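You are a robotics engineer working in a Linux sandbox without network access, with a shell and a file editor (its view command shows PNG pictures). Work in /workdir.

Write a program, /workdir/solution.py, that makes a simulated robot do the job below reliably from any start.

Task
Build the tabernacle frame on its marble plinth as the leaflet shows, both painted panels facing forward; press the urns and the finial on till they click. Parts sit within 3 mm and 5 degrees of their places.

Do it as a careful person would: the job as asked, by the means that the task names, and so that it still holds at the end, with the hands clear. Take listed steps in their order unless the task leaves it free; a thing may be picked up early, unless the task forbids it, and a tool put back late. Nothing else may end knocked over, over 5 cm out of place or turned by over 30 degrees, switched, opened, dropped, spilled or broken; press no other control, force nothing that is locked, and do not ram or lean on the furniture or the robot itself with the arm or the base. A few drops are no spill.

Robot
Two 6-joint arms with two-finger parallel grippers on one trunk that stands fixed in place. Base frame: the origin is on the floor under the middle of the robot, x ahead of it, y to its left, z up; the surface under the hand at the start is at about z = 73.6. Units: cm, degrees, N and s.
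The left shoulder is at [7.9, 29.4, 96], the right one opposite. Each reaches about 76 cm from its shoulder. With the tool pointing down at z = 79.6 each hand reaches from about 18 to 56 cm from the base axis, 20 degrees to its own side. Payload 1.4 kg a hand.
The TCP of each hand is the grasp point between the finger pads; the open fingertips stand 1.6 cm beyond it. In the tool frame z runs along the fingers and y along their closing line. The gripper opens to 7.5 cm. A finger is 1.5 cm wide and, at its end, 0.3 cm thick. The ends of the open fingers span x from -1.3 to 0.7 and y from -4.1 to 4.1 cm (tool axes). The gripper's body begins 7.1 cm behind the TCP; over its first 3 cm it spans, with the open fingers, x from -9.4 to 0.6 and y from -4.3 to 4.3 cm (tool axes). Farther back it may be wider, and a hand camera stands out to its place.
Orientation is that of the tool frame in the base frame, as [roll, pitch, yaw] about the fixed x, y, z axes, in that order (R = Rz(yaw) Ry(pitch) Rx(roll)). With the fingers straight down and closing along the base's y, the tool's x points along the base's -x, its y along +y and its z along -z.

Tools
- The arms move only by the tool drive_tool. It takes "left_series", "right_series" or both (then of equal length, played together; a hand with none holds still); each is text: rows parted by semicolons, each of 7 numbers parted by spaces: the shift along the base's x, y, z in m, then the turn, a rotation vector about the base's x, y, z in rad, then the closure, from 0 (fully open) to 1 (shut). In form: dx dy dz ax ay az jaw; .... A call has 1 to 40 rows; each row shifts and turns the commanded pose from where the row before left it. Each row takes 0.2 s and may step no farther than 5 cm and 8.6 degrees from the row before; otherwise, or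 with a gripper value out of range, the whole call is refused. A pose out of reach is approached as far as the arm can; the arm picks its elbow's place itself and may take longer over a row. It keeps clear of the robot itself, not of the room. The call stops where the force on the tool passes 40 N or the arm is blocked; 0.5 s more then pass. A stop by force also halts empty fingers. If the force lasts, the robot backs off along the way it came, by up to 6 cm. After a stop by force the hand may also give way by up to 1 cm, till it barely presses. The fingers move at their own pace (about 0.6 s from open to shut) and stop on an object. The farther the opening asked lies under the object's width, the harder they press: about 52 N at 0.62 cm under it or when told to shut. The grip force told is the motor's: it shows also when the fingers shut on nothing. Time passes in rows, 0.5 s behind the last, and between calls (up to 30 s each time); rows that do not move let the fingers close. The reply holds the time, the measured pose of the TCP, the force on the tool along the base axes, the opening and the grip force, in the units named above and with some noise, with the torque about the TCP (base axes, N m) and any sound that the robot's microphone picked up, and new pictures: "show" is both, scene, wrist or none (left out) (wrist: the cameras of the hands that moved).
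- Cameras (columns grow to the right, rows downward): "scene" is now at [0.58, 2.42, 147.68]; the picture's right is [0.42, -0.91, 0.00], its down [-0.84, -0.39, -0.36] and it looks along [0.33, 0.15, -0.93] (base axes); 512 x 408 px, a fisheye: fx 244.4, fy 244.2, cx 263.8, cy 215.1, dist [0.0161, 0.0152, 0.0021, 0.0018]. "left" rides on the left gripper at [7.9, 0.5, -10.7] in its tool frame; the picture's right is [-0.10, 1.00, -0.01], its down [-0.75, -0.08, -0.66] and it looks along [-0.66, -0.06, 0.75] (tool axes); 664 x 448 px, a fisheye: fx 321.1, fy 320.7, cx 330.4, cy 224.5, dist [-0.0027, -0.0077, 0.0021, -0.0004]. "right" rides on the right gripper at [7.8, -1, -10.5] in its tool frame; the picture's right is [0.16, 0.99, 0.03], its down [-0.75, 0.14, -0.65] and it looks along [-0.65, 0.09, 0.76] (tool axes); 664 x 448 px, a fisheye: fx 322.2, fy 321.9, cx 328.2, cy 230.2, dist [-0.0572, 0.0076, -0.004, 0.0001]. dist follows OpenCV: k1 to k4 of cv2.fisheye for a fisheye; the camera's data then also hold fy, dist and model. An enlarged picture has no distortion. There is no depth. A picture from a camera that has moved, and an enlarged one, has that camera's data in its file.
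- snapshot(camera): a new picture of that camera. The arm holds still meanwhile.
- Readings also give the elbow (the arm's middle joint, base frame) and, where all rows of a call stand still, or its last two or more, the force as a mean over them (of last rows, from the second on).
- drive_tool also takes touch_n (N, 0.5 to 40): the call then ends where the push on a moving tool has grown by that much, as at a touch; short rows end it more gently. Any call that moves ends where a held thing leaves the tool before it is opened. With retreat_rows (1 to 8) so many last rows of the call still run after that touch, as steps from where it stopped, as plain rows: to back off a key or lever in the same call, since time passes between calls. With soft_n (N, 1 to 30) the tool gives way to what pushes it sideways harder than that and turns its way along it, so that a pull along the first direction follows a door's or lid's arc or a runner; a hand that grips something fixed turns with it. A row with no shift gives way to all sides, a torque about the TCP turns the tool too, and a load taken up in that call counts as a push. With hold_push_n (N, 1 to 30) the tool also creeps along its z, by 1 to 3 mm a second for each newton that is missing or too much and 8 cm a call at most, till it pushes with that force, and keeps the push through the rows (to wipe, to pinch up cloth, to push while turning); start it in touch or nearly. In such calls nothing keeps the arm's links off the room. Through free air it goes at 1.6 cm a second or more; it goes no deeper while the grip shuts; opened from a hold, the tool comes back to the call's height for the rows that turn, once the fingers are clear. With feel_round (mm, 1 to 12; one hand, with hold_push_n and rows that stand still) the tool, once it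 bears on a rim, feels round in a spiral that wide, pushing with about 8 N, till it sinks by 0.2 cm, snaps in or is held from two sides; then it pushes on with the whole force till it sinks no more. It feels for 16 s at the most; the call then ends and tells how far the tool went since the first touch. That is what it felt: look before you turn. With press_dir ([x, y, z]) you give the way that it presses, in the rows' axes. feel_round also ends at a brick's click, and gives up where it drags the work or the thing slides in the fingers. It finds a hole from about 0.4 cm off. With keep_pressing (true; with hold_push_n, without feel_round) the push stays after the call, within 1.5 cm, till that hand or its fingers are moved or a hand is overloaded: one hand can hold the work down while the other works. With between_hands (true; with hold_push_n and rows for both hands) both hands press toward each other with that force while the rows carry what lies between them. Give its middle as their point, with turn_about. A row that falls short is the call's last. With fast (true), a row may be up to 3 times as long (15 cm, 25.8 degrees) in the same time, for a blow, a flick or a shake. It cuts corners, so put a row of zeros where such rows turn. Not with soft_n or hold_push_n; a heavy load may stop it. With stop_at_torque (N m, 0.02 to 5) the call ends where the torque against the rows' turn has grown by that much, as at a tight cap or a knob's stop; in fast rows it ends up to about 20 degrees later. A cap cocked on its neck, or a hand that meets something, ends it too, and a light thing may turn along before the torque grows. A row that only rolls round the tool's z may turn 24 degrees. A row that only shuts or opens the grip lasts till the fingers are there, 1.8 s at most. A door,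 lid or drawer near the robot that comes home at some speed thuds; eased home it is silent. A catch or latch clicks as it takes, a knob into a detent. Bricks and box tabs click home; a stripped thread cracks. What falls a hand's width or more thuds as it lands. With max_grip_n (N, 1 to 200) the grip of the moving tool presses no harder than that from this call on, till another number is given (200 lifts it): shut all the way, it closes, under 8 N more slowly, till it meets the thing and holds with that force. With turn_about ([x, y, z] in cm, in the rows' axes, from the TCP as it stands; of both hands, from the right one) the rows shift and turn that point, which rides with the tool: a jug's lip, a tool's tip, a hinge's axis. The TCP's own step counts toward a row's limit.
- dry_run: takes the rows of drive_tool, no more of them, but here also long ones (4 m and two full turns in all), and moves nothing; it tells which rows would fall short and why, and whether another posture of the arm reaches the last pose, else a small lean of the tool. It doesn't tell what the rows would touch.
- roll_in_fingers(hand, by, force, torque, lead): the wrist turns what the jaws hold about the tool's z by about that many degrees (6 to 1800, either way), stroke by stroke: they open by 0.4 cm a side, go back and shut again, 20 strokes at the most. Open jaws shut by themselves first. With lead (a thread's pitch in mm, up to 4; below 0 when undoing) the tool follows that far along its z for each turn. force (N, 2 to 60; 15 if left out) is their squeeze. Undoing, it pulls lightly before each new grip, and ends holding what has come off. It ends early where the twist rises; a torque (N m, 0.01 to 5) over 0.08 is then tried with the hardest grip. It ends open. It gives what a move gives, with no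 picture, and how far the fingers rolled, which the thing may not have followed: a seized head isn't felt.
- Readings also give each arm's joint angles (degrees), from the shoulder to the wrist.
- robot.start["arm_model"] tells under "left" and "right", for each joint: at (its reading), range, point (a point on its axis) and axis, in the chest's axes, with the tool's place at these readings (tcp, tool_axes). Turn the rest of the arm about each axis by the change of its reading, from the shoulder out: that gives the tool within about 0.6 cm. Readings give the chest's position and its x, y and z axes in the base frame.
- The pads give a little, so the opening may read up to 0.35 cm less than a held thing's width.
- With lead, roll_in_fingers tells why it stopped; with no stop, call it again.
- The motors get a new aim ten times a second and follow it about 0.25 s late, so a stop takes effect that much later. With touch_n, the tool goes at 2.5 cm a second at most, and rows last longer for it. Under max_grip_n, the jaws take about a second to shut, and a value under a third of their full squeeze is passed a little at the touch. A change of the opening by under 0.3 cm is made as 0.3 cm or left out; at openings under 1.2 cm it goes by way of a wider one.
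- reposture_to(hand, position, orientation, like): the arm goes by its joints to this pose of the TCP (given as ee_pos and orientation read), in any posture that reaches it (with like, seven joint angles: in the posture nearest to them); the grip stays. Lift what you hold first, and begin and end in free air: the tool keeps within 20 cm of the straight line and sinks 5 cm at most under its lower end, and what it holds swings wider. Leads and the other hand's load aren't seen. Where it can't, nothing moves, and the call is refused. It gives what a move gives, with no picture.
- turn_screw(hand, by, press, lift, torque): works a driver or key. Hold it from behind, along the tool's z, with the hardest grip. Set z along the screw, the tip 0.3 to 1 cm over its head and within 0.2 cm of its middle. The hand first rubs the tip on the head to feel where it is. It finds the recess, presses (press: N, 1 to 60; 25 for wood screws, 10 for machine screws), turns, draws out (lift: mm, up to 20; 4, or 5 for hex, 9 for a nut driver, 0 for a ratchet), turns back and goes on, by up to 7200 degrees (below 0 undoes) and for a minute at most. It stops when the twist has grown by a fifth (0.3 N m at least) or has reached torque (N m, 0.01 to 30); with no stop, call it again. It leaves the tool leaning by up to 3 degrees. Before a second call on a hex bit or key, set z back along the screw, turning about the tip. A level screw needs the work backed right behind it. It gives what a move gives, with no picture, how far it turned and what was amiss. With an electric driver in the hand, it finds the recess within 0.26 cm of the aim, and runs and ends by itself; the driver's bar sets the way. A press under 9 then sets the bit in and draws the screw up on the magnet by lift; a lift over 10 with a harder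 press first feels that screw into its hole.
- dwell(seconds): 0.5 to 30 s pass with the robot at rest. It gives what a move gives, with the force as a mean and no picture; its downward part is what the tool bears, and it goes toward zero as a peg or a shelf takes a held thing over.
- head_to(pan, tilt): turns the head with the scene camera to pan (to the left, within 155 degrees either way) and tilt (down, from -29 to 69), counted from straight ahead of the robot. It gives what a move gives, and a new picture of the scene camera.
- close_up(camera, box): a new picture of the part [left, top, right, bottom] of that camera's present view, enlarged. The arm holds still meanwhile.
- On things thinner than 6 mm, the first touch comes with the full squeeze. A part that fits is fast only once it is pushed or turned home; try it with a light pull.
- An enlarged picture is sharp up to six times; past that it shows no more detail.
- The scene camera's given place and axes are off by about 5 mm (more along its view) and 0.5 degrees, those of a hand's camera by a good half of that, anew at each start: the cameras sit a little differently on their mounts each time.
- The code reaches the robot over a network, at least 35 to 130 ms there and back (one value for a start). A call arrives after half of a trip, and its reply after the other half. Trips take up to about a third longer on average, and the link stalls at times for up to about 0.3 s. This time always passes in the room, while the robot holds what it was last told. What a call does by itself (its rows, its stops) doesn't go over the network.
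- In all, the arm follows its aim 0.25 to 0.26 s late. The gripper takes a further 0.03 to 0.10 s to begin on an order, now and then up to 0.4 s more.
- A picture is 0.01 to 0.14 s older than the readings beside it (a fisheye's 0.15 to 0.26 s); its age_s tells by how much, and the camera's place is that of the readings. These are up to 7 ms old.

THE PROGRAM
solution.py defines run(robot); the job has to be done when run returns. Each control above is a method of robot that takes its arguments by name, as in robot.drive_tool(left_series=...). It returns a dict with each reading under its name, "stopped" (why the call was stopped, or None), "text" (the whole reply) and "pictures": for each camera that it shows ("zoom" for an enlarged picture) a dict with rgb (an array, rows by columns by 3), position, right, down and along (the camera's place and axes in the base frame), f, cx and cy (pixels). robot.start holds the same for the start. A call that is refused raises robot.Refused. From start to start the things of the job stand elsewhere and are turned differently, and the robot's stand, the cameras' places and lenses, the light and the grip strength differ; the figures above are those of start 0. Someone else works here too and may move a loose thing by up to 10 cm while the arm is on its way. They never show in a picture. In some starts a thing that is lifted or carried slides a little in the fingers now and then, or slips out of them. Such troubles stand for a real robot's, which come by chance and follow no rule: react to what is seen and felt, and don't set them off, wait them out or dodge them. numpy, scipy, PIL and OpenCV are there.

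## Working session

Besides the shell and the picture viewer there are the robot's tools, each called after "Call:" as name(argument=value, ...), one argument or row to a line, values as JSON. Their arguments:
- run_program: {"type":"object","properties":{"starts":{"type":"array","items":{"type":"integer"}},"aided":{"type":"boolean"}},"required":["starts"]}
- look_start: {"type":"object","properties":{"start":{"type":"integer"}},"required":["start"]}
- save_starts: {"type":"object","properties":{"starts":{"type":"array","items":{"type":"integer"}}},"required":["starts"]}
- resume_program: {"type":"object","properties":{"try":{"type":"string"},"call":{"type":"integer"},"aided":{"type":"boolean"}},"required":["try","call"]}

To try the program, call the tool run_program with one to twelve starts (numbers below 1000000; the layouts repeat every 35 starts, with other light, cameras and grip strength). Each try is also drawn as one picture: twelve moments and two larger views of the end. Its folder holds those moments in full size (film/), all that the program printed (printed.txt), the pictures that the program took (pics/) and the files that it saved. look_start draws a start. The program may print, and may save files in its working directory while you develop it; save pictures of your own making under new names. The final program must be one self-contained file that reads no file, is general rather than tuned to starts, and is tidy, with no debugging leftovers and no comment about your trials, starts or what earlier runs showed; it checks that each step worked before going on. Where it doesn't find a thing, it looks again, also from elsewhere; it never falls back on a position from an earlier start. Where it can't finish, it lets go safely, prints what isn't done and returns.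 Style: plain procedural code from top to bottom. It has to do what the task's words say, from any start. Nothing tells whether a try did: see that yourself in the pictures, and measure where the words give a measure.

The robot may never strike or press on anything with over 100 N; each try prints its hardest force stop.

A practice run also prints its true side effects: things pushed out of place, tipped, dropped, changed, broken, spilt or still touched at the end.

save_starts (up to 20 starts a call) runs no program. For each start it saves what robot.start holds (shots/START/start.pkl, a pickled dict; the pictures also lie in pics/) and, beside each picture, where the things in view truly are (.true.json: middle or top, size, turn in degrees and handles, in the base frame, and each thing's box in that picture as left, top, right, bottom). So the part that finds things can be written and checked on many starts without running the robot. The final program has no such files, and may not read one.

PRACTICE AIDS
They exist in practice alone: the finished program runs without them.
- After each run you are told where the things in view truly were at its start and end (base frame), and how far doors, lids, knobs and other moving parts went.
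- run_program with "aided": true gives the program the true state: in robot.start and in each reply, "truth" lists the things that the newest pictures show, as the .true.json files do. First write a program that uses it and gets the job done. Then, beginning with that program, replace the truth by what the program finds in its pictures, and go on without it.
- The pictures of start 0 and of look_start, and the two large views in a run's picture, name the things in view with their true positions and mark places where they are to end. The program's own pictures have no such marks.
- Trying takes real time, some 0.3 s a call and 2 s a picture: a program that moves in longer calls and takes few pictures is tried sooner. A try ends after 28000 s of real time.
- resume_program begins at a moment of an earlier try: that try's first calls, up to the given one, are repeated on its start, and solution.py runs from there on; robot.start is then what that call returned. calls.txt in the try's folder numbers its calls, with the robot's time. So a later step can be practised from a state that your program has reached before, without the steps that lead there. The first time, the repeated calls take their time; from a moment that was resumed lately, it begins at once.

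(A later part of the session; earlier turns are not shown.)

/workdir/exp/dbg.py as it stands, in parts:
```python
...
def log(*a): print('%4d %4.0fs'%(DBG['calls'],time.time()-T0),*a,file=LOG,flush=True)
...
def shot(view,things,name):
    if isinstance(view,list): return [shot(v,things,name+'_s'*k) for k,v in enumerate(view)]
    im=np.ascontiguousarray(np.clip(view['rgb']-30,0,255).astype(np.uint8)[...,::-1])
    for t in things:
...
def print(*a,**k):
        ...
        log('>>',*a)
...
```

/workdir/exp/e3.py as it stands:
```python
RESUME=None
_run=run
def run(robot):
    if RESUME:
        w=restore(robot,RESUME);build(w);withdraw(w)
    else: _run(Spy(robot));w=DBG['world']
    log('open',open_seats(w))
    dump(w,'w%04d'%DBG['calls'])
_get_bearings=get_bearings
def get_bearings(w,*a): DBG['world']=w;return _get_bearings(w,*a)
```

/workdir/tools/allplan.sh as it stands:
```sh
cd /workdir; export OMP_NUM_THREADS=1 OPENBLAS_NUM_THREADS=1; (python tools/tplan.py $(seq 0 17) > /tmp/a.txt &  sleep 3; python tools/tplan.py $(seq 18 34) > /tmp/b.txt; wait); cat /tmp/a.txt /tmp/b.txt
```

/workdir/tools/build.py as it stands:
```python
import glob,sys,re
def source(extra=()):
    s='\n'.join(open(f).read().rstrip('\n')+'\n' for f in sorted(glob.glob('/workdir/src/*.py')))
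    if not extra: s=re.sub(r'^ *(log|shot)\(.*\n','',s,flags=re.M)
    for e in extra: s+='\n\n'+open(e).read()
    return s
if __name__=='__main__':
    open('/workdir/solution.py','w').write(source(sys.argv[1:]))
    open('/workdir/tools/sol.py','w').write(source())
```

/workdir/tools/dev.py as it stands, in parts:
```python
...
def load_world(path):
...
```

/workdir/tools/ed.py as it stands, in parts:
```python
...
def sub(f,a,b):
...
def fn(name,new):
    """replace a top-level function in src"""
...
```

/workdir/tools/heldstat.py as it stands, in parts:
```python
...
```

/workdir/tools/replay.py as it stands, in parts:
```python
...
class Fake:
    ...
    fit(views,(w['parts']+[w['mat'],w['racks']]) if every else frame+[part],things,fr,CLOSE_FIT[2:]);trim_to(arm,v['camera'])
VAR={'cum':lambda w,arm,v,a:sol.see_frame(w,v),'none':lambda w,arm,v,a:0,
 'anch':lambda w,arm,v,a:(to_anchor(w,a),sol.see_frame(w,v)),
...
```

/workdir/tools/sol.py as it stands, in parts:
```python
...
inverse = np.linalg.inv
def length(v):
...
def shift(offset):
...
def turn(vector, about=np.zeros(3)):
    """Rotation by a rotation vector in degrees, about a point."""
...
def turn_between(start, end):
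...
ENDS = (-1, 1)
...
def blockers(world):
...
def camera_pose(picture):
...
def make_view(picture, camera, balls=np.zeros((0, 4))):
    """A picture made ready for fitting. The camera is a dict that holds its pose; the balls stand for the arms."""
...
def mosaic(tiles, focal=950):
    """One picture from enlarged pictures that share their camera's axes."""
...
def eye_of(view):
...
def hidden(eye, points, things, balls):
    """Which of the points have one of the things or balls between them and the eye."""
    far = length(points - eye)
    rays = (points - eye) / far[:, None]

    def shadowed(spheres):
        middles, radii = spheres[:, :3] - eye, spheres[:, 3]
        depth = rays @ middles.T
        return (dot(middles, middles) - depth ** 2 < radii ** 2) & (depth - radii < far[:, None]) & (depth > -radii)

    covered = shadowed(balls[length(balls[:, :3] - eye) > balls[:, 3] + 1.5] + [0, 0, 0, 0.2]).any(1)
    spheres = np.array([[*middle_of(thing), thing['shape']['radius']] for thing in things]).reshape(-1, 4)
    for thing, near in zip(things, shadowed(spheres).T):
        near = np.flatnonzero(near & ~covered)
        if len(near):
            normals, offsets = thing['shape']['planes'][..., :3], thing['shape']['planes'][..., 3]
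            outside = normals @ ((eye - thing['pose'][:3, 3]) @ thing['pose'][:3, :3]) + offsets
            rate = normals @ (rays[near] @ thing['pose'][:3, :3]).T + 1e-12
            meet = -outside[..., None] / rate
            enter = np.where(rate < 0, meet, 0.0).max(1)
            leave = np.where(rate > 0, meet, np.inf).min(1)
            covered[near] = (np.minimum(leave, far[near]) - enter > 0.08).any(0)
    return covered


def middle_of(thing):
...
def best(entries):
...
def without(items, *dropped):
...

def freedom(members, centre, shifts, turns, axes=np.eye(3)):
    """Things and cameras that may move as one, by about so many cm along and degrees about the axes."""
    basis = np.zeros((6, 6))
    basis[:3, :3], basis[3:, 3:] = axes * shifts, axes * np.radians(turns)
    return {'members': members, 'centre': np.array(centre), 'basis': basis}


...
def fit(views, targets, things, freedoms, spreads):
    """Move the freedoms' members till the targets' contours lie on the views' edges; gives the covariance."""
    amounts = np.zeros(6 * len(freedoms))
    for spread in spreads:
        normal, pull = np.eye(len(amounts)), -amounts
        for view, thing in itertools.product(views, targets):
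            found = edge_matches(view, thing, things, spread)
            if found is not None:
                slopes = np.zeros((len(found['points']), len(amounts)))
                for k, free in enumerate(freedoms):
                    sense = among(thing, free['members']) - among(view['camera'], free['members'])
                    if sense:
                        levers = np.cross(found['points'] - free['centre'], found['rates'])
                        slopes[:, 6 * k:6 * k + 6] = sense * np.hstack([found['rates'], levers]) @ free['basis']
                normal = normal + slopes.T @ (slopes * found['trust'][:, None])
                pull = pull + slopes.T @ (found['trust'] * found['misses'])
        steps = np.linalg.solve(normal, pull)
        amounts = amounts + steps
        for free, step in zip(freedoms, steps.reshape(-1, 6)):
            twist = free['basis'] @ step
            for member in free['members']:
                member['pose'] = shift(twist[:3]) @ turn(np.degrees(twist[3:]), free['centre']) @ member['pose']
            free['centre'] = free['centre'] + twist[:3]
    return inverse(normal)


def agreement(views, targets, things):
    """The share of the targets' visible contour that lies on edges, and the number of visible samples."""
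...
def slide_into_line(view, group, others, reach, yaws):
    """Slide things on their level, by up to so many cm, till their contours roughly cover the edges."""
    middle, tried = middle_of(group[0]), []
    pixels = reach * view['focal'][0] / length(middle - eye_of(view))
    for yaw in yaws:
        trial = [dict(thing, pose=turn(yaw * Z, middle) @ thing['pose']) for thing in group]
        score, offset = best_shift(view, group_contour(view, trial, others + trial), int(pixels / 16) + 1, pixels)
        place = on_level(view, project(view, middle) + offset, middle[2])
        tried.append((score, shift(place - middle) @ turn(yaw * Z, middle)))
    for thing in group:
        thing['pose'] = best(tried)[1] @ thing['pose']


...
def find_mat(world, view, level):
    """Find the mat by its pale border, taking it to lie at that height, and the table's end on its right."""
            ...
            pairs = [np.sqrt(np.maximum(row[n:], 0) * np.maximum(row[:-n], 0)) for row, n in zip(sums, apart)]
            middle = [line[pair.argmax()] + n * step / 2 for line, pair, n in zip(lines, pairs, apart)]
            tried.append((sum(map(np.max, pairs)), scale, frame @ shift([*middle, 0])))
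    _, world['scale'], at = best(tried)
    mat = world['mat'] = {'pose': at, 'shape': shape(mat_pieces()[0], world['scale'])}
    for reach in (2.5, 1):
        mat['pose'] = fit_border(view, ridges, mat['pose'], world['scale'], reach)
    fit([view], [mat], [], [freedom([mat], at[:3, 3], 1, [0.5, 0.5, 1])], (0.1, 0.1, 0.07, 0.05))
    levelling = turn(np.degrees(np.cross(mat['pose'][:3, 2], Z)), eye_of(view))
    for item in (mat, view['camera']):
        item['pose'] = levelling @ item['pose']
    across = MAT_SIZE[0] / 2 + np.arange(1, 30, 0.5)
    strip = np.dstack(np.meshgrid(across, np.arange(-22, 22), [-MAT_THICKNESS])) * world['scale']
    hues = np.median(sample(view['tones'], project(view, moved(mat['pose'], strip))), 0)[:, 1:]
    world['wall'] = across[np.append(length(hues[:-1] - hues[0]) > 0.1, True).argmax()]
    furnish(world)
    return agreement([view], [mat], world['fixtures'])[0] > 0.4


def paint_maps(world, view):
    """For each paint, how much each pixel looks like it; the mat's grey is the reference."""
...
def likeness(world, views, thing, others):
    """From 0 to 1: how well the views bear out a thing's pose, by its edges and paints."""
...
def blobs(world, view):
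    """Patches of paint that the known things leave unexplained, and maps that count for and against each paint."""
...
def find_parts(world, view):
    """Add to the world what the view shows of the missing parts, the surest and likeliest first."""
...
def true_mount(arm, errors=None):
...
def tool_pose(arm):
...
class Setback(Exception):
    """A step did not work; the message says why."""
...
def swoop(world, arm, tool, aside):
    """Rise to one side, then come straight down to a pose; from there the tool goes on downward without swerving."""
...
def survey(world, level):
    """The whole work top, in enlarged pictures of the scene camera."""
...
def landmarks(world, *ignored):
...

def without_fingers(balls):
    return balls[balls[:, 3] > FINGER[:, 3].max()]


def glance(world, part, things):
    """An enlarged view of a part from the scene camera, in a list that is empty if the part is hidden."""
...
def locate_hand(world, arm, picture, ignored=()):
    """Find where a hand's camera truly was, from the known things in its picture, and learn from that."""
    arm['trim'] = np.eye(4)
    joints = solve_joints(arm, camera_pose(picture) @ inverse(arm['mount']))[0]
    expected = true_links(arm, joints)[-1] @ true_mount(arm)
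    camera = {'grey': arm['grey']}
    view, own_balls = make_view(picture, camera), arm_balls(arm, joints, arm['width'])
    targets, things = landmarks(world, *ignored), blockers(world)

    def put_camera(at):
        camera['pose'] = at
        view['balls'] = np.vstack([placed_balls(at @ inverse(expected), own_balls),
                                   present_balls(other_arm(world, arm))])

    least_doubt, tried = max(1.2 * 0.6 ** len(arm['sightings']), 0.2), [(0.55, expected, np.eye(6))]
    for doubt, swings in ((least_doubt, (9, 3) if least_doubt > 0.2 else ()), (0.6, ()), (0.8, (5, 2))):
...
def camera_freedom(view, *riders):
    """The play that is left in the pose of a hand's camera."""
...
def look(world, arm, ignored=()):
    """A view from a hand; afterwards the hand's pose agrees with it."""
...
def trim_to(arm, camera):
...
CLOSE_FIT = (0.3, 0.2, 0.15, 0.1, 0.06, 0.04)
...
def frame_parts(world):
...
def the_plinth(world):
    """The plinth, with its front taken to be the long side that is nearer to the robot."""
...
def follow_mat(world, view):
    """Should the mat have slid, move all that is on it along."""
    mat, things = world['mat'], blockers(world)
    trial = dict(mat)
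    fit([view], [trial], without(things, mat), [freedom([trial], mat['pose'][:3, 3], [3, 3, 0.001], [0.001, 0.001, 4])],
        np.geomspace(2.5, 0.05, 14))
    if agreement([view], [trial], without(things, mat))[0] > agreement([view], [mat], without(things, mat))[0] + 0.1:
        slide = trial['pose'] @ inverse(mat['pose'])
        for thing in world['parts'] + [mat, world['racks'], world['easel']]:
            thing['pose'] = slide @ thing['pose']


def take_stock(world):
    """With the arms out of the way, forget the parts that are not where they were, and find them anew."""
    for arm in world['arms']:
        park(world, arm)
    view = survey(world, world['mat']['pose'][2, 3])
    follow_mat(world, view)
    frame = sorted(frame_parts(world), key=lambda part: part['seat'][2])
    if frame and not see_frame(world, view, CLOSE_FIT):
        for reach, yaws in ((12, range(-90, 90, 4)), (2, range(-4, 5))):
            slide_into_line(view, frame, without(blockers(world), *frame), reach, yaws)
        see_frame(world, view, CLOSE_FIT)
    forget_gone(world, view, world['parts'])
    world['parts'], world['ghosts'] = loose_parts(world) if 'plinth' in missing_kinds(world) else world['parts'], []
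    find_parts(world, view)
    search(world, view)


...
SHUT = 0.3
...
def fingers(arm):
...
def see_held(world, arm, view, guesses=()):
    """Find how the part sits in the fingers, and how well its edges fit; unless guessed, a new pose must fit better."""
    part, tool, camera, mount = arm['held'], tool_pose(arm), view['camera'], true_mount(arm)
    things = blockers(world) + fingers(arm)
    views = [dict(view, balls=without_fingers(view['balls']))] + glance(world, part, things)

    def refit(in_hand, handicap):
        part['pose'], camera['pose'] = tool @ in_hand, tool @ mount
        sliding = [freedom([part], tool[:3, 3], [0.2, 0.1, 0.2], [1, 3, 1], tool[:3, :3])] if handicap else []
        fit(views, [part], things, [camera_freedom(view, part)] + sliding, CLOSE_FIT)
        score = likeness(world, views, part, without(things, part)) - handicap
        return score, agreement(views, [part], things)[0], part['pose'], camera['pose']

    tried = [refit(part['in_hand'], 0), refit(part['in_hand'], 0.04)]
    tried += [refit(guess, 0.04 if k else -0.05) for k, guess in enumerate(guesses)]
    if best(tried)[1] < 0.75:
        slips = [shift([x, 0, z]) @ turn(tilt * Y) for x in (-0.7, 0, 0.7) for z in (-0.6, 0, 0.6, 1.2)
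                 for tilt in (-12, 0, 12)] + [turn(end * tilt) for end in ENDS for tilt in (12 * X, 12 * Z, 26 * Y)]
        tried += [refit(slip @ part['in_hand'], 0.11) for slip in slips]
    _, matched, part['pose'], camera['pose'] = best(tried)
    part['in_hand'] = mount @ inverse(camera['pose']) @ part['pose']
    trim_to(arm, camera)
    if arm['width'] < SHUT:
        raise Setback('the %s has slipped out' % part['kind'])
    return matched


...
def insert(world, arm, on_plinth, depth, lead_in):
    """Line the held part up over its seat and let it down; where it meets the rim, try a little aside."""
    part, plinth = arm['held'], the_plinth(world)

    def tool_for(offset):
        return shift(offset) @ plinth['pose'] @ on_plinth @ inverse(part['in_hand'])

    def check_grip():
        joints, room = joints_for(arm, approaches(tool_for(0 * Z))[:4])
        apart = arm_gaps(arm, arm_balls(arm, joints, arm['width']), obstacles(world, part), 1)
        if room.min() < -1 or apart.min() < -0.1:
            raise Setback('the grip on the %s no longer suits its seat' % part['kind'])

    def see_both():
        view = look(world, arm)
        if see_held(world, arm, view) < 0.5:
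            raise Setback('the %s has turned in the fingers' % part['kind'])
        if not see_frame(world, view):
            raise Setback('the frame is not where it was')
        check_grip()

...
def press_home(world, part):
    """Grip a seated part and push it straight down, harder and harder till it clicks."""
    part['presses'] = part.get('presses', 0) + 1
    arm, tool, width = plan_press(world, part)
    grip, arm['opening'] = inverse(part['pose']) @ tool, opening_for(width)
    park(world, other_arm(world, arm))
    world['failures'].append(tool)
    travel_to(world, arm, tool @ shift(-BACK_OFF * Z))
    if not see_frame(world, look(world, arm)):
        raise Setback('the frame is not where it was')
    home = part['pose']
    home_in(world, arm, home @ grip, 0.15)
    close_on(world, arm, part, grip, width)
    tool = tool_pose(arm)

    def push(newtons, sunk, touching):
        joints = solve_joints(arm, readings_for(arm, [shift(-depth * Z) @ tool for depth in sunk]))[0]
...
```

```bash
cd /workdir/tools && cat > e.py <<'E'
from ed import *
sub('30',"""            outside = normals @ ((eye - thing['pose'][:3, 3]) @ thing['pose'][:3, :3]) + offsets
""","""            outside = normals @ ((eye - thing['pose'][:3, 3]) @ thing['pose'][:3, :3]) + offsets - thing.get('halo', 0)
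""")
sub('70','''def without_fingers(balls):''','''def screens(world, arm):
    """What hides things from a hand's camera; the held part is taken wider, lest its edges pass for theirs."""
    return [dict(thing, halo=0.2) if thing is arm['held'] else thing for thing in blockers(world)]


def without_fingers(balls):''')
sub('70',"targets, things = landmarks(world, *ignored), blockers(world)","targets, things = landmarks(world, *ignored), screens(world, arm)")
fn('see_frame','''
def move_along(things, motion):
    for thing in things:
        thing['pose'] = motion @ thing['pose']


def see_frame(world, view, things, spreads=CLOSE_FIT[2:]):
    """Refit what is built so far as one; tells whether the view bears it out."""
    frame = frame_parts(world)
    free = freedom(frame, middle_of(the_plinth(world)), [spreads[0], spreads[0], 0.001], [0.01, 0.01, 4 * spreads[0]])
    fit([view], frame, things, [free], spreads)
    matched, shown = agreement([view], frame, things)
    return matched > 0.5 or shown < 100
''')
fn('move_along','')
sub('40','''def freedom(''','''def move_along(items, motion):
    for item in items:
        item['pose'] = motion @ item['pose']


def freedom(''')
sub('40',"""            for member in free['members']:
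                member['pose'] = shift(twist[:3]) @ turn(np.degrees(twist[3:]), free['centre']) @ member['pose']
""","""            move_along(free['members'], shift(twist[:3]) @ turn(np.degrees(twist[3:]), free['centre']))
""")
sub('40',"""    for thing in group:
        thing['pose'] = best(tried)[1] @ thing['pose']""","""    move_along(group, best(tried)[1])""")
sub('50',"""    levelling = turn(np.degrees(np.cross(mat['pose'][:3, 2], Z)), eye_of(view))
    for item in (mat, view['camera']):
        item['pose'] = levelling @ item['pose']
""","""    move_along([mat, view['camera']], turn(np.degrees(np.cross(mat['pose'][:3, 2], Z)), eye_of(view)))
""")
sub('82',"""        slide = trial['pose'] @ inverse(mat['pose'])
        for thing in world['parts'] + [mat, world['racks'], world['easel']]:
            thing['pose'] = slide @ thing['pose']
""","""        move_along(world['parts'] + [mat, world['racks'], world['easel']], trial['pose'] @ inverse(mat['pose']))
""")
sub('82',"if frame and not see_frame(world, view, CLOSE_FIT):","if frame and not see_frame(world, view, blockers(world), CLOSE_FIT):")
sub('82',"        see_frame(world, view, CLOSE_FIT)","        see_frame(world, view, blockers(world), CLOSE_FIT)")
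sub('85',"if not see_frame(world, look(world, arm)):","if not see_frame(world, look(world, arm), blockers(world)):")
sub('85',"""    def see_both():
        view = look""","""    def see_both():
        move_along(frame_parts(world), anchor @ inverse(plinth['pose']))
        view = look""")
sub('85',"if not see_frame(world, view):","if not see_frame(world, view, screens(world, arm)):")
sub('85',"""    see_both()
    swoop(world, arm, tool_for((depth + 0.9) * Z + lead_in / 2), lead_in)
""","""    anchor = plinth['pose']
    see_both()
    anchor = plinth['pose']
    swoop(world, arm, tool_for((depth + 0.9) * Z + lead_in / 2), lead_in)
""")
sub('85',"""    anchor = plinth['pose']
    see_both()
    anchor""","""    see_both()
    anchor""")
sub('85',"""    part, plinth = arm['held'], the_plinth(world)

    def tool_for""","""    part, plinth = arm['held'], the_plinth(world)
    anchor = plinth['pose']

    def tool_for""")
sub('85',"refit(slip @ part['in_hand'], 0.11)","refit(slip @ part['in_hand'], 0.11 if len(views) > 1 else 0.17)")
E
python e.py; cat > t1.py <<'E'
from dev import *
import resource
M=lambda n:print(n,resource.getrusage(0).ru_maxrss//1024,'MB',round(time.process_time(),1))
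head,tiles=pickle.load(open('/workdir/runs/033_start20/survey.pkl','rb'));M('load');print(tiles[0]['rgb'].shape)
pic=head['pictures']['scene'];w={'parts':[],'scene':{'pose':camera_pose(pic),'grey':np.zeros(2,np.float32)},'arms':[]}
v=make_view(mosaic(tiles),w['scene']);M('view');print(v['size'])
find_mat(w,v,74.5);M('mat');paint_maps(w,v);M('paints');blobs(w,v);M('blobs');find_parts(w,v);M('parts');print(v['fields'].keys())
E
python t1.py
cat > t2.py <<'E'
from replay import *
for run,c in (('033_start21',331),('033_start21',366),('033_start26',597),('033_start21',333),('033_start21',337)):
    w=load_world('%s/k%04d'%(run,c));w['robot']=r=Fake(run);r.c=c;arm=[a for a in w['arms'] if a['held']][0];p=arm['held'];h=p['in_hand'];T=[]
    v=sol.look(w,arm);b=sol.best;sol.best=lambda e:(T.append(e),b(e))[1];sol.see_held(w,arm,v);sol.best=b
    print(run,c,'A %.2f'%T[-1][0][0],np.sort([t[0] for t in T[-1]])[::-1][:6],(p['in_hand']@inverse(h))[:3,3],turn_between(h,p['in_hand']))
E
python t2.py
```

```text
load 102 MB 0.6
(512, 512, 3)
view 206 MB 0.9
[1901 1029]
mat 211 MB 2.0
paints 272 MB 2.2
blobs 273 MB 2.2
parts 378 MB 10.9
dict_keys([1, 5])
033_start21 331 A 0.49 [0.49 0.46 0.43 0.39 0.39 0.39] [ 0. -0.  0.] [ 0.  0. -0.]
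033_start21 366 A 0.50 [0.51 0.51 0.5  0.42 0.42 0.4 ] [-0.65 -0.05  0.1 ] [ -0.39 -15.09  -0.16]
033_start26 597 A 0.62 [0.63 0.62 0.62 0.59 0.59 0.57] [-0.37  0.05  0.33] [-0.21  7.38 -0.24]
033_start21 333 A 0.60 [0.6  0.44 0.44 0.42 0.37 0.35] [ 0. -0.  0.] [-0. -0.  0.]
033_start21 337 A 0.56 [0.56 0.47 0.47 0.39 0.38 0.37] [0. 0. 0.] [-0.  0.  0.]
```

```bash
cd /workdir/tools && cat > e.py <<'E'
from ed import *
fn('see_held','''
def see_held(world, arm, view, guesses=()):
    """Find how the part sits in the fingers, and how well its edges fit; the less expected a pose, the better it must fit."""
    part, tool, camera, mount = arm['held'], tool_pose(arm), view['camera'], true_mount(arm)
    things = blockers(world) + fingers(arm)
    views = [dict(view, balls=without_fingers(view['balls']))] + glance(world, part, things)

    def refit(expected, handicap, slip=np.eye(4)):
        part['pose'], camera['pose'] = tool @ slip @ expected, tool @ mount
        sliding = [freedom([part], tool[:3, 3], [0.2, 0.1, 0.2], [1, 3, 1], tool[:3, :3])] if handicap else []
        fit(views, [part], things, [camera_freedom(view, part)] + sliding, CLOSE_FIT)
        change = mount @ inverse(camera['pose']) @ part['pose'] @ inverse(expected)
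        handicap += min(length(change[:3, 3]) / 10 + length(turn_between(np.eye(4), change)) / 120, 0.18)
        score = likeness(world, views, part, without(things, part)) - handicap
        return score, agreement(views, [part], things)[0], part['pose'], camera['pose']

    tried = [refit(part['in_hand'], 0), refit(part['in_hand'], 0.03)]
    tried += [refit(guess, 0.03 if k else -0.07) for k, guess in enumerate(guesses)]
    if best(tried)[1] < 0.75:
        slips = [shift([x, 0, z]) @ turn(tilt * Y) for x in (-0.7, 0, 0.7) for z in (-0.6, 0, 0.6, 1.2)
                 for tilt in (-12, 0, 12)] + [turn(end * tilt) for end in ENDS for tilt in (12 * X, 12 * Z, 26 * Y)]
        tried += [refit(part['in_hand'], 0.06, slip) for slip in slips]
    _, matched, part['pose'], camera['pose'] = best(tried)
    part['in_hand'] = mount @ inverse(camera['pose']) @ part['pose']
    trim_to(arm, camera)
    log('  views', [np.array(agreement([v], [part], things)) for v in views], np.array([t[0] for t in tried[:6]]), len(tried))
    shot(views, world['parts'], part['kind'])
    if arm['width'] < SHUT:
        raise Setback('the %s has slipped out' % part['kind'])
    return matched
''')
E
python e.py; sed -i "s/('033_start21',337))/('033_start27',73),('033_start27',397),('033_start27',567),('033_start26',328),('033_start26',446),('033_start20',344),('033_start26',233))/; s/'033_start27',73/'033_start27',72/; s/'033_start27',397/'033_start27',396/; s/'033_start27',567/'033_start27',566/; s/'033_start26',328/'033_start26',327/; s/'033_start26',446/'033_start26',445/" t2.py; python t2.py
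bash allplan.sh 2>&1 | tail -40 | cut -c1-200
```

```text
033_start21 331 A 0.49 [0.52 0.49 0.46 0.42 0.38 0.38] [-0.13  0.01 -0.45] [-0.07  0.44 -0.02]
033_start21 366 A 0.50 [0.5  0.44 0.44 0.44 0.41 0.38] [ 0.  0. -0.] [0. 0. 0.]
033_start26 597 A 0.62 [0.63 0.62 0.6  0.6  0.57 0.56] [-0.37  0.05  0.33] [-0.21  7.38 -0.24]
033_start21 333 A 0.60 [0.6  0.46 0.44 0.41 0.38 0.38] [ 0. -0.  0.] [-0. -0.  0.]
033_start27 72 A 0.10 [0.56 0.56 0.55 0.55 0.54 0.53] [ 0.12 -0.05 -0.5 ] [-0.11  6.79  0.22]
033_start27 396 A 0.20 [0.67 0.66 0.48 0.45 0.31 0.29] [-0.46  0.03 -0.61] [-0.26  2.13  0.41]
033_start27 566 A 0.64 [0.76 0.64] [-0.5  -0.02  0.26] [0.28 2.01 0.04]
033_start26 327 A 0.82 [0.87 0.82] [-0.27  0.05  0.05] [-0.02 -0.35  0.28]
033_start26 445 A 0.56 [0.82 0.56] [ 0.13  0.   -0.03] [-0.44 -2.59 -0.01]
033_start20 344 A 0.88 [0.91 0.88] [ 0.07 -0.01  0.23] [-0.48 -0.32 -0.08]
033_start26 233 A 0.70 [0.71 0.7 ] [-0.07  0.    0.15] [ 0.06 -0.35 -0.14]
 0: l3 l2 rp7 l2 l5 r5 l2 r2 r+l1 l5 r4 l2 l3 l/11 - l10 - 5s
 1: l2 l2 r4 l2 l4 rp/31 l3 r3 l5 l4 r5 l3 l3 l4 - r7 - 8s
 2: l4 l3 rp7 l1 l5 r4 r2 r1 r2 l7 - l2 l2 l/7 - l10 r+l4 8s
 3: l/+r3 r4 r2 l+r2 r6 r5 r3 r3 r3 r5 r2 l+r3 l+r3 lp16 - l15 - 6s
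 4: l3 l2 r2 l2 l4 l5 l2 r3 r2 l6 r3 l3 l7 l/14 - r+l5 - 7s
 5: l2 l2 l3 l1 l4 l5 l2 r3 l6 l2 l3 l2 l2 l/13 - r13 - 4s
 6: l/12 l3 lp10 l1 r6 r6 r2 r2 r+l2 l2 l5 l2 l3 l/15 - r6 - 5s
 7: r+l2 l2 r2 l3 r6 r5 r4 r2 r2 l11 - r5 l+r4 l+r5 - r6 r5 5s
 8: l/+r4 l2 r3 l2 l4 r5 r3 r3 r7 r10 r7 l5 l5 l5 - r+l3 - 5s
 9: l/12 l3 r3 l1 r7 r7 r3 r2 r+l2 l3 l2 l3 l3 l6 - r13 - 4s
10: l3 l2 l2 l1 r+l4 rp28 l3 r3 r6 l6 r+r4 l+r8 lp13 lp18 - l5 - 11s
11: l2 l2 l2 l1 l4 r7 l2 l2 l6 r+l2 r+l2 l2 l2 l3 - r+l2 - 5s
12: r7 r3 r4 r1 r5 rp14 r2 r2 r+r2 r3 r2 r4 l6 r5 - r+l5 - 7s
13: l/9 l2 r3 l2 l5 (land)r+rp/33 r3 r2 l/6 l3 l3 l3 l3 l4 - r+r6 - 9s
14: l2 l2 l2 l10 l4 l6 l2 l2 l+l2 l2 l/9 l2 l3 lp16 - r+l7 - 7s
15: l//20 l2 l3 l3 l5 r7 r3 r3 r+l1 r7 r10 l2 l3 l5 - r9 - 5s
16: (capi)l+l+r2 r3 r4 l1 l4 r4 r2 r2 r2 l2 r2 l4 l5 l4 - r10 - 5s
17: r+r2 r2 rp/21 l2 l5 r6 r2 r2 r+l2 r7 r7 l4 l5 l5 - r6 - 5s
18: l3 l2 r2 l1 l4 r8 l3 r2 r2 l3 r3 l3 l4 l4 - r+l4 - 7s
19: l5 r4 r4 l1 l4 r4 r1 r1 r1 l2 r2 l2 l2 l3 - l/18 - 5s
20: l/15 r4 rp9 l1 l4 r9 r3 l3 r+l1 l2 r+l2 l2 lp15 l5 - r+r5 - 6s
21: l7 l3 r2 l1 l5 rp/25 r3 r1 r2 r4 r2 l6 l4 l8 - r12 - 7s
22: l6 l2 r2 l1 l5 l5 l3 r3 r+l1 r+l2 r7 l3 l4 l6 - r6 - 7s
23: l//+l3 rp9 pedestal-PICK l2 l5 r6 r4 r3 r/+l5 l7 r/12 lp23 lp14 lp16 - r+l4 - 9s
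24: l3 l2 l2 l3 l5 r7 l3 r2 r+l1 l3 r7 l3 l3 l5 - r+l4 - 7s
25: l/12 l2 rp8 l2 l6 r5 l3 r3 r+r4 l6 r3 l+r4 r8 lp16 - r22 - 6s
26: (urn)l+l/6 l2 l2 l5 l6 - l2 l2 r/+l1 l3 l9 l6 l5 l8 - l4 l6 7s
27: l/6 l2 - l2 l5 l6 l3 r2 r/+l2 l3 r8 l3 l4 lp16 - r11 r+r5 8s
28: l2 l2 r3 l1 l6 r9 l2 r2 r3 l6 r3 l7 l+r5 l+r6 - l/16 - 5s
29: l3 l4 rp8 l1 l4 r5 l3 r2 r+l1 r+l2 r4 l2 l7 l3 - r17 - 5s
30: l/13 r4 r2 l2 r6 rp/20 r2 r2 r2 l3 l4 l4 l4 l/14 - r20 - 4s
31: l/+l2 l2 r2 l2 l5 (land)r/+r6 r3 r2 r3 l7 r3 l8 l+r4 lp17 - l10 - 8s
32: r+r2 r3 rp6 r2 r5 r5 r2 r2 r2 l4 r5 l4 l5 lp16 - r8 - 4s
33: (urn)r+l/+l2 l2 r6 l3 l5 l6 l3 r3 r6 l7 r8 lp23 l+lp13 lp16 - r12 - 6s
34: l5 l3 r3 l6 l4 r5 l3 r3 l4 l2 - l2 l3 l3 - r8 l/13 5s
```

```bash
cd /workdir/tools && cat > e.py <<'E'
from ed import *
sub('85',"refit(part['in_hand'], 0.06, slip)","refit(part['in_hand'], 0.12 / len(views), slip)")
E
python e.py; cd ..; python tools/build.py exp/dbg.py exp/e3.py && python -m pyflakes solution.py 2>&1 | grep -v redefinition | head; cat src/60_arm.py src/62_body.py
```

```text
python3.13: No module named pyflakes
# ---------------------------------------------------------------- arms
# An arm's true pose differs from its readings. The model of that difference has 22 numbers:
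# shift and turn of the foot, six joint offsets, four sags, shift and turn of the camera's mount.
# What the latest picture shows beyond that model is the trim, which holds till the arm travels on.

ERROR_SPREAD = np.repeat([2.5, 1.5, 3.0, 0.4, 0.3, 0.4], [3, 3, 6, 4, 3, 3])
STIFFNESS = np.repeat([122, 17.5], 3)  # N cm per degree
FULL_OPENING = 7.5


def make_arm(start, name):
    model = start['arm_model'][name]
    real = length(np.array(model['axis'])) > 0.5
    point, axis, at = (np.array(model[key])[real] for key in ('point', 'axis', 'at'))
    tool_axes = np.array(model['tool_axes'])
    upper, fore = point[2] - point[1], point[3] - point[2]
    drop = point[4] - point[3] - dot(point[4] - point[3], axis[4]) * axis[4]
    arm = {'name': name, 'side': np.sign(axis[0][2]), 'limits': np.array(model['range'])[real],
           'foot': np.array([*point[0][:2], point[1][2]]) + start['chest position'],
           'links': [length((point[1] - point[0])[:2]), length(upper), length(fore), length(drop)],
           'crook': at[2] - angle(upper, fore), 'tip': tool_axes @ (model['tcp'] - point[3] - drop),
           'errors': np.zeros(22), 'trim': np.eye(4), 'sightings': [], 'held': None, 'pressed': None,
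           'opening': FULL_OPENING, 'grey': np.zeros(2, np.float32)}
    read_arm(arm, start)
    arm['aim'] = arm['read']
    arm['mount'] = inverse(arm['read']) @ camera_pose(start['pictures'][name])
    return arm


def read_arm(arm, reply):
    name = arm['name']
    axes = Rotation.from_euler('xyz', reply[name + '_orientation'], degrees=True).as_matrix()
    arm['read'] = pose(axes, reply[name + '_ee_pos'])
    arm['joints'] = solve_joints(arm, arm['read'])[0]
    arm['width'] = reply[name + '_grip_width']
    arm['force'] = np.array(reply.get(name + '_mean force', reply[name + '_wrist_force']))
    carry_along(arm)


def carry_along(arm):
    if arm['held']:
        arm['held']['pose'] = tool_pose(arm) @ arm['held']['in_hand']


def hinge(offset, axis, degrees):
    """Poses that shift and then turn about a coordinate axis, one for each angle."""
    matrix = np.tile(shift(offset), np.shape(degrees) + (1, 1))
    i, j = (axis + 1) % 3, (axis + 2) % 3
    matrix[..., i, i] = matrix[..., j, j] = np.cos(np.radians(degrees))
    matrix[..., j, i] = np.sin(np.radians(degrees))
    matrix[..., i, j] = -matrix[..., j, i]
    return matrix


def link_poses(arm, joints):
    """Poses of the six links and of the tool, as the readings would give them."""
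    (out, upper, fore, drop), side, q = arm['links'], arm['side'], np.moveaxis(joints, -1, 0)
    steps = [hinge(arm['foot'], 2, side * q[0]), hinge(out * X, 1, q[1]), hinge(upper * Z, 1, q[2] - arm['crook']),
             hinge(fore * Z, 1, q[3] + arm['crook']), hinge(drop * Z, 0, side * (q[4] - 90)),
             hinge(0 * Z, 2, side * q[5]), shift(arm['tip'])]
    return list(itertools.accumulate(steps, np.matmul))


def solve_joints(arm, tools):
    """Joint angles at which the readings give these tool poses, and the cosine of the elbow's bend."""
    (out, upper, fore, drop), side = arm['links'], arm['side']
    x, z = tools[..., :3, 0], tools[..., :3, 2]
    wrist = tools[..., :3, 3] - tools[..., :3, :3] @ arm['tip'] - arm['foot']
    radial = unit(wrist * [1, 1, 0])
    swing = np.arcsin(np.clip(dot(z, np.cross(Z, radial)), -1, 1))
    pitch = np.pi - np.arctan2(dot(z, radial), -z[..., 2])
    far, high = dot(wrist, radial) - out - drop * np.sin(pitch), wrist[..., 2] - drop * np.cos(pitch)
    stretch = (far ** 2 + high ** 2 - upper ** 2 - fore ** 2) / (2 * upper * fore)
    bend = np.arccos(np.clip(stretch, -1, 1))
    shoulder = np.arctan2(far, high) - np.arctan2(fore * np.sin(bend), upper + fore * np.cos(bend))
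    elbow = bend + np.radians(arm['crook'])
    unrolled = radial * np.cos(pitch)[..., None] - Z * np.sin(pitch)[..., None]
    roll = np.arctan2(dot(np.cross(unrolled, x), z), dot(unrolled, x))
    joints = [side * np.radians(heading(radial)), shoulder, elbow, pitch - shoulder - elbow,
              np.pi / 2 - side * swing, side * roll]
    return np.degrees(np.stack(joints, -1)), stretch


def joint_errors(arm, joints, errors):
    links = link_poses(arm, joints)
    weight = links[5][..., :3, 3] + 4 * links[5][..., :3, 2]
    wrong = np.zeros(np.shape(joints)) + errors[6:12]
    for k, axis, lever in ((1, 1, 30), (2, 1, 30), (3, 1, 12), (4, 0, 12)):
        torque = np.cross(weight - links[k][..., :3, 3], -Z)
        wrong[..., k] += errors[11 + k] * dot(torque, links[k][..., :3, axis]) / lever
    return wrong


def foot_error(arm, errors):
    return arm['trim'] @ shift(errors[:3]) @ turn(errors[3:6], arm['foot'])


def true_links(arm, joints, errors=None):
    errors = arm['errors'] if errors is None else errors
    foot = foot_error(arm, errors)
    return [foot @ link for link in link_poses(arm, joints + joint_errors(arm, joints, errors))]


def true_mount(arm, errors=None):
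    errors = arm['errors'] if errors is None else errors
    return arm['mount'] @ shift(errors[16:19]) @ turn(errors[19:22])


def tool_pose(arm):
    return true_links(arm, arm['joints'])[-1]


def joints_for(arm, tools):
    """Joint readings that truly put the tool at these poses, and the degrees left to the nearest limit."""
    joints, stretch = solve_joints(arm, inverse(foot_error(arm, arm['errors'])) @ tools)
    joints = joints - joint_errors(arm, joints - arm['errors'][6:12], arm['errors'])
    room = np.minimum(joints - arm['limits'][:, 0], arm['limits'][:, 1] - joints).min(-1)
    room = np.minimum(room, joints[..., 2] - arm['crook'] - 8)
    return joints, np.where(stretch < 1, room, -90)


def overdrive(arm, joints, points):
    """Degrees by which the joints' command must lead for each newton that presses down at a point of the hand."""
    torques = [dot(np.cross(points - link[..., :3, 3], -Z), link[..., :3, axis]) * (1 if axis == 1 else arm['side'])
               for link, axis in zip(true_links(arm, joints), (2, 1, 1, 1, 0, 2))]
    return np.stack(torques, -1) / STIFFNESS


def misfits(arm, errors, sightings):
    """How far the model's camera poses lie from those that the pictures gave, in units of their noise.

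    Sightings from much the same posture count as one.
    """
    seen, joints, weights = (np.array([s[key] for s in sightings]) for key in ('pose', 'joints', 'weight'))
    model = true_links(arm, joints, errors)[-1] @ true_mount(arm, errors)
    turns = Rotation.from_matrix(seen[:, :3, :3] @ model[:, :3, :3].transpose(0, 2, 1)).as_rotvec()
    misses = np.einsum('nij,nj->ni', weights, np.hstack([seen[:, :3, 3] - model[:, :3, 3], turns]))
    discount = (1 + dot(misses, misses) / 16) ** 0.3 * np.sqrt((cdist(joints, joints) < 12).sum(1))
    return np.append(misses / discount[:, None], errors / ERROR_SPREAD)


def calibrate(arm):
    arm['trim'] = np.eye(4)
    arm['errors'] = least_squares(lambda errors: misfits(arm, errors, arm['sightings']), arm['errors'],
                                  x_scale=ERROR_SPREAD, ftol=1e-3).x

# ---------------------------------------------------------------- clearance
# The arms are covered with balls (x, y, z, radius); the fingers' balls are tight, the others generous.

def beads(a, b, radius, count):
    return table(np.linspace(a, b, count), radius)


def finger_balls():
    rows = []
    for z in (1.52, 1.25, 0.85, 0.35, -0.3, -1.1, -2, -3.2, -4.6, -6):
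        low, high, thick = (np.interp(z, FINGER_SECTIONS[:, 0], column) for column in FINGER_SECTIONS.T[1:])
        rows.append(beads((low + thick / 2, thick / 2, z), (high - thick / 2, thick / 2, z), thick / 2, 4))
    return np.vstack(rows)


# Along a finger: z, its range in x, and its thickness.
FINGER_SECTIONS = np.array([(-6, -9.2, 1.1, 3), (-4.8, -8.5, 1.1, 3), (-3.4, -4.4, 1, 2.9), (-2, -3.2, 0.95, 2),
                            (0, -1.6, 0.75, 1.1), (1.7, -0.55, 0.55, 0.3)])
FINGER_SHAPES = {side: shape([piece([np.array([(x, side * y, z) for z, low, high, thick in FINGER_SECTIONS
                                               for x in (low, high) for y in (0, thick)])])]) for side in ENDS}
FINGER = finger_balls()
PALM = np.vstack([beads((-8.2, y, -8), (-0.6, y, -8), 2.1, 4) for y in (-2.8, -0.9, 0.9, 2.8)]
                 + [beads((-7.4, 0, -11.5), (-4.4, 0, -11.5), 3.7, 2)])
LINK_BALLS = [beads(-5 * Z, 0 * Z, 5.5, 2), beads(4 * Z, 26.4 * Z, 5.2, 6), beads((-5.8, 0, 1.4), 25.2 * Z, 4.4, 7),
              np.vstack([beads((-3, 0, 3.5), (-7.5, 0, 7.4), 4, 3)]), beads(-Z, 2 * Z, 3.9, 2)]


def placed_balls(poses, balls):
    centres = balls[:, :3] @ np.swapaxes(poses[..., :3, :3], -1, -2) + poses[..., None, :3, 3]
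    return np.concatenate([centres, np.broadcast_to(balls[:, 3:], centres.shape[:-1] + (1,))], -1)


def hand_balls(arm, opening):
    finger = FINGER + [0, opening / 2, 0, 0]
    camera = moved(arm['mount'], -1.0 * Z)
    return np.vstack([finger, finger * [1, -1, 1, 1], PALM, beads((0, 0, -11.3), camera, 1.1, 6), [[*camera, 2.5]]])


def arm_balls(arm, joints, opening):
    links = true_links(arm, joints)
    return np.concatenate([placed_balls(link, balls) for link, balls in zip(links, LINK_BALLS)]
                          + [placed_balls(links[-1], hand_balls(arm, opening))], -2)


def gaps(balls, things, most):
    """Each ball's distance from the nearest of the things, or the given most if that is less."""
    centres, radii = np.ascontiguousarray(balls.reshape(-1, 4)[:, :3].T), balls[..., 3].ravel()
    found = np.full(len(radii), float(most))
    low, high = centres - radii - most, centres + radii + most
    for thing in things:
        form, corners = thing['shape'], moved(thing['pose'], thing['shape']['corners'])
        overlap = (low < corners.max(0)[:, None]) & (high > corners.min(0)[:, None])
        near = np.flatnonzero(overlap[0] & overlap[1] & overlap[2])
        local = thing['pose'][:3, :3].T @ (centres[:, near] - thing['pose'][:3, 3:])
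        for planes, box in zip(form['planes'], form['boxes'][..., None]) if len(near) else ():
            apart = np.sqrt((np.maximum(np.maximum(box[0] - local, local - box[1]), 0) ** 2).sum(0))
            nearer = np.flatnonzero(apart - radii[near] < found[near])
            by_planes = (planes[:, :3] @ local[:, nearer] + planes[:, 3:]).max(0)
            apart = np.where(by_planes > 0, np.maximum(by_planes, apart[nearer]), by_planes)
            found[near[nearer]] = np.minimum(found[near[nearer]], apart - radii[near[nearer]])
    return found.reshape(balls.shape[:-1])


def ball_gaps(balls, others, most):
    flat = balls.reshape(-1, 4)
    apart, nearest = cKDTree(others[:, :3]).query(flat[:, :3], distance_upper_bound=most + 11)
    return np.minimum(apart - np.append(others[:, 3], 0)[nearest] - flat[:, 3], most).reshape(balls.shape[:-1])
```

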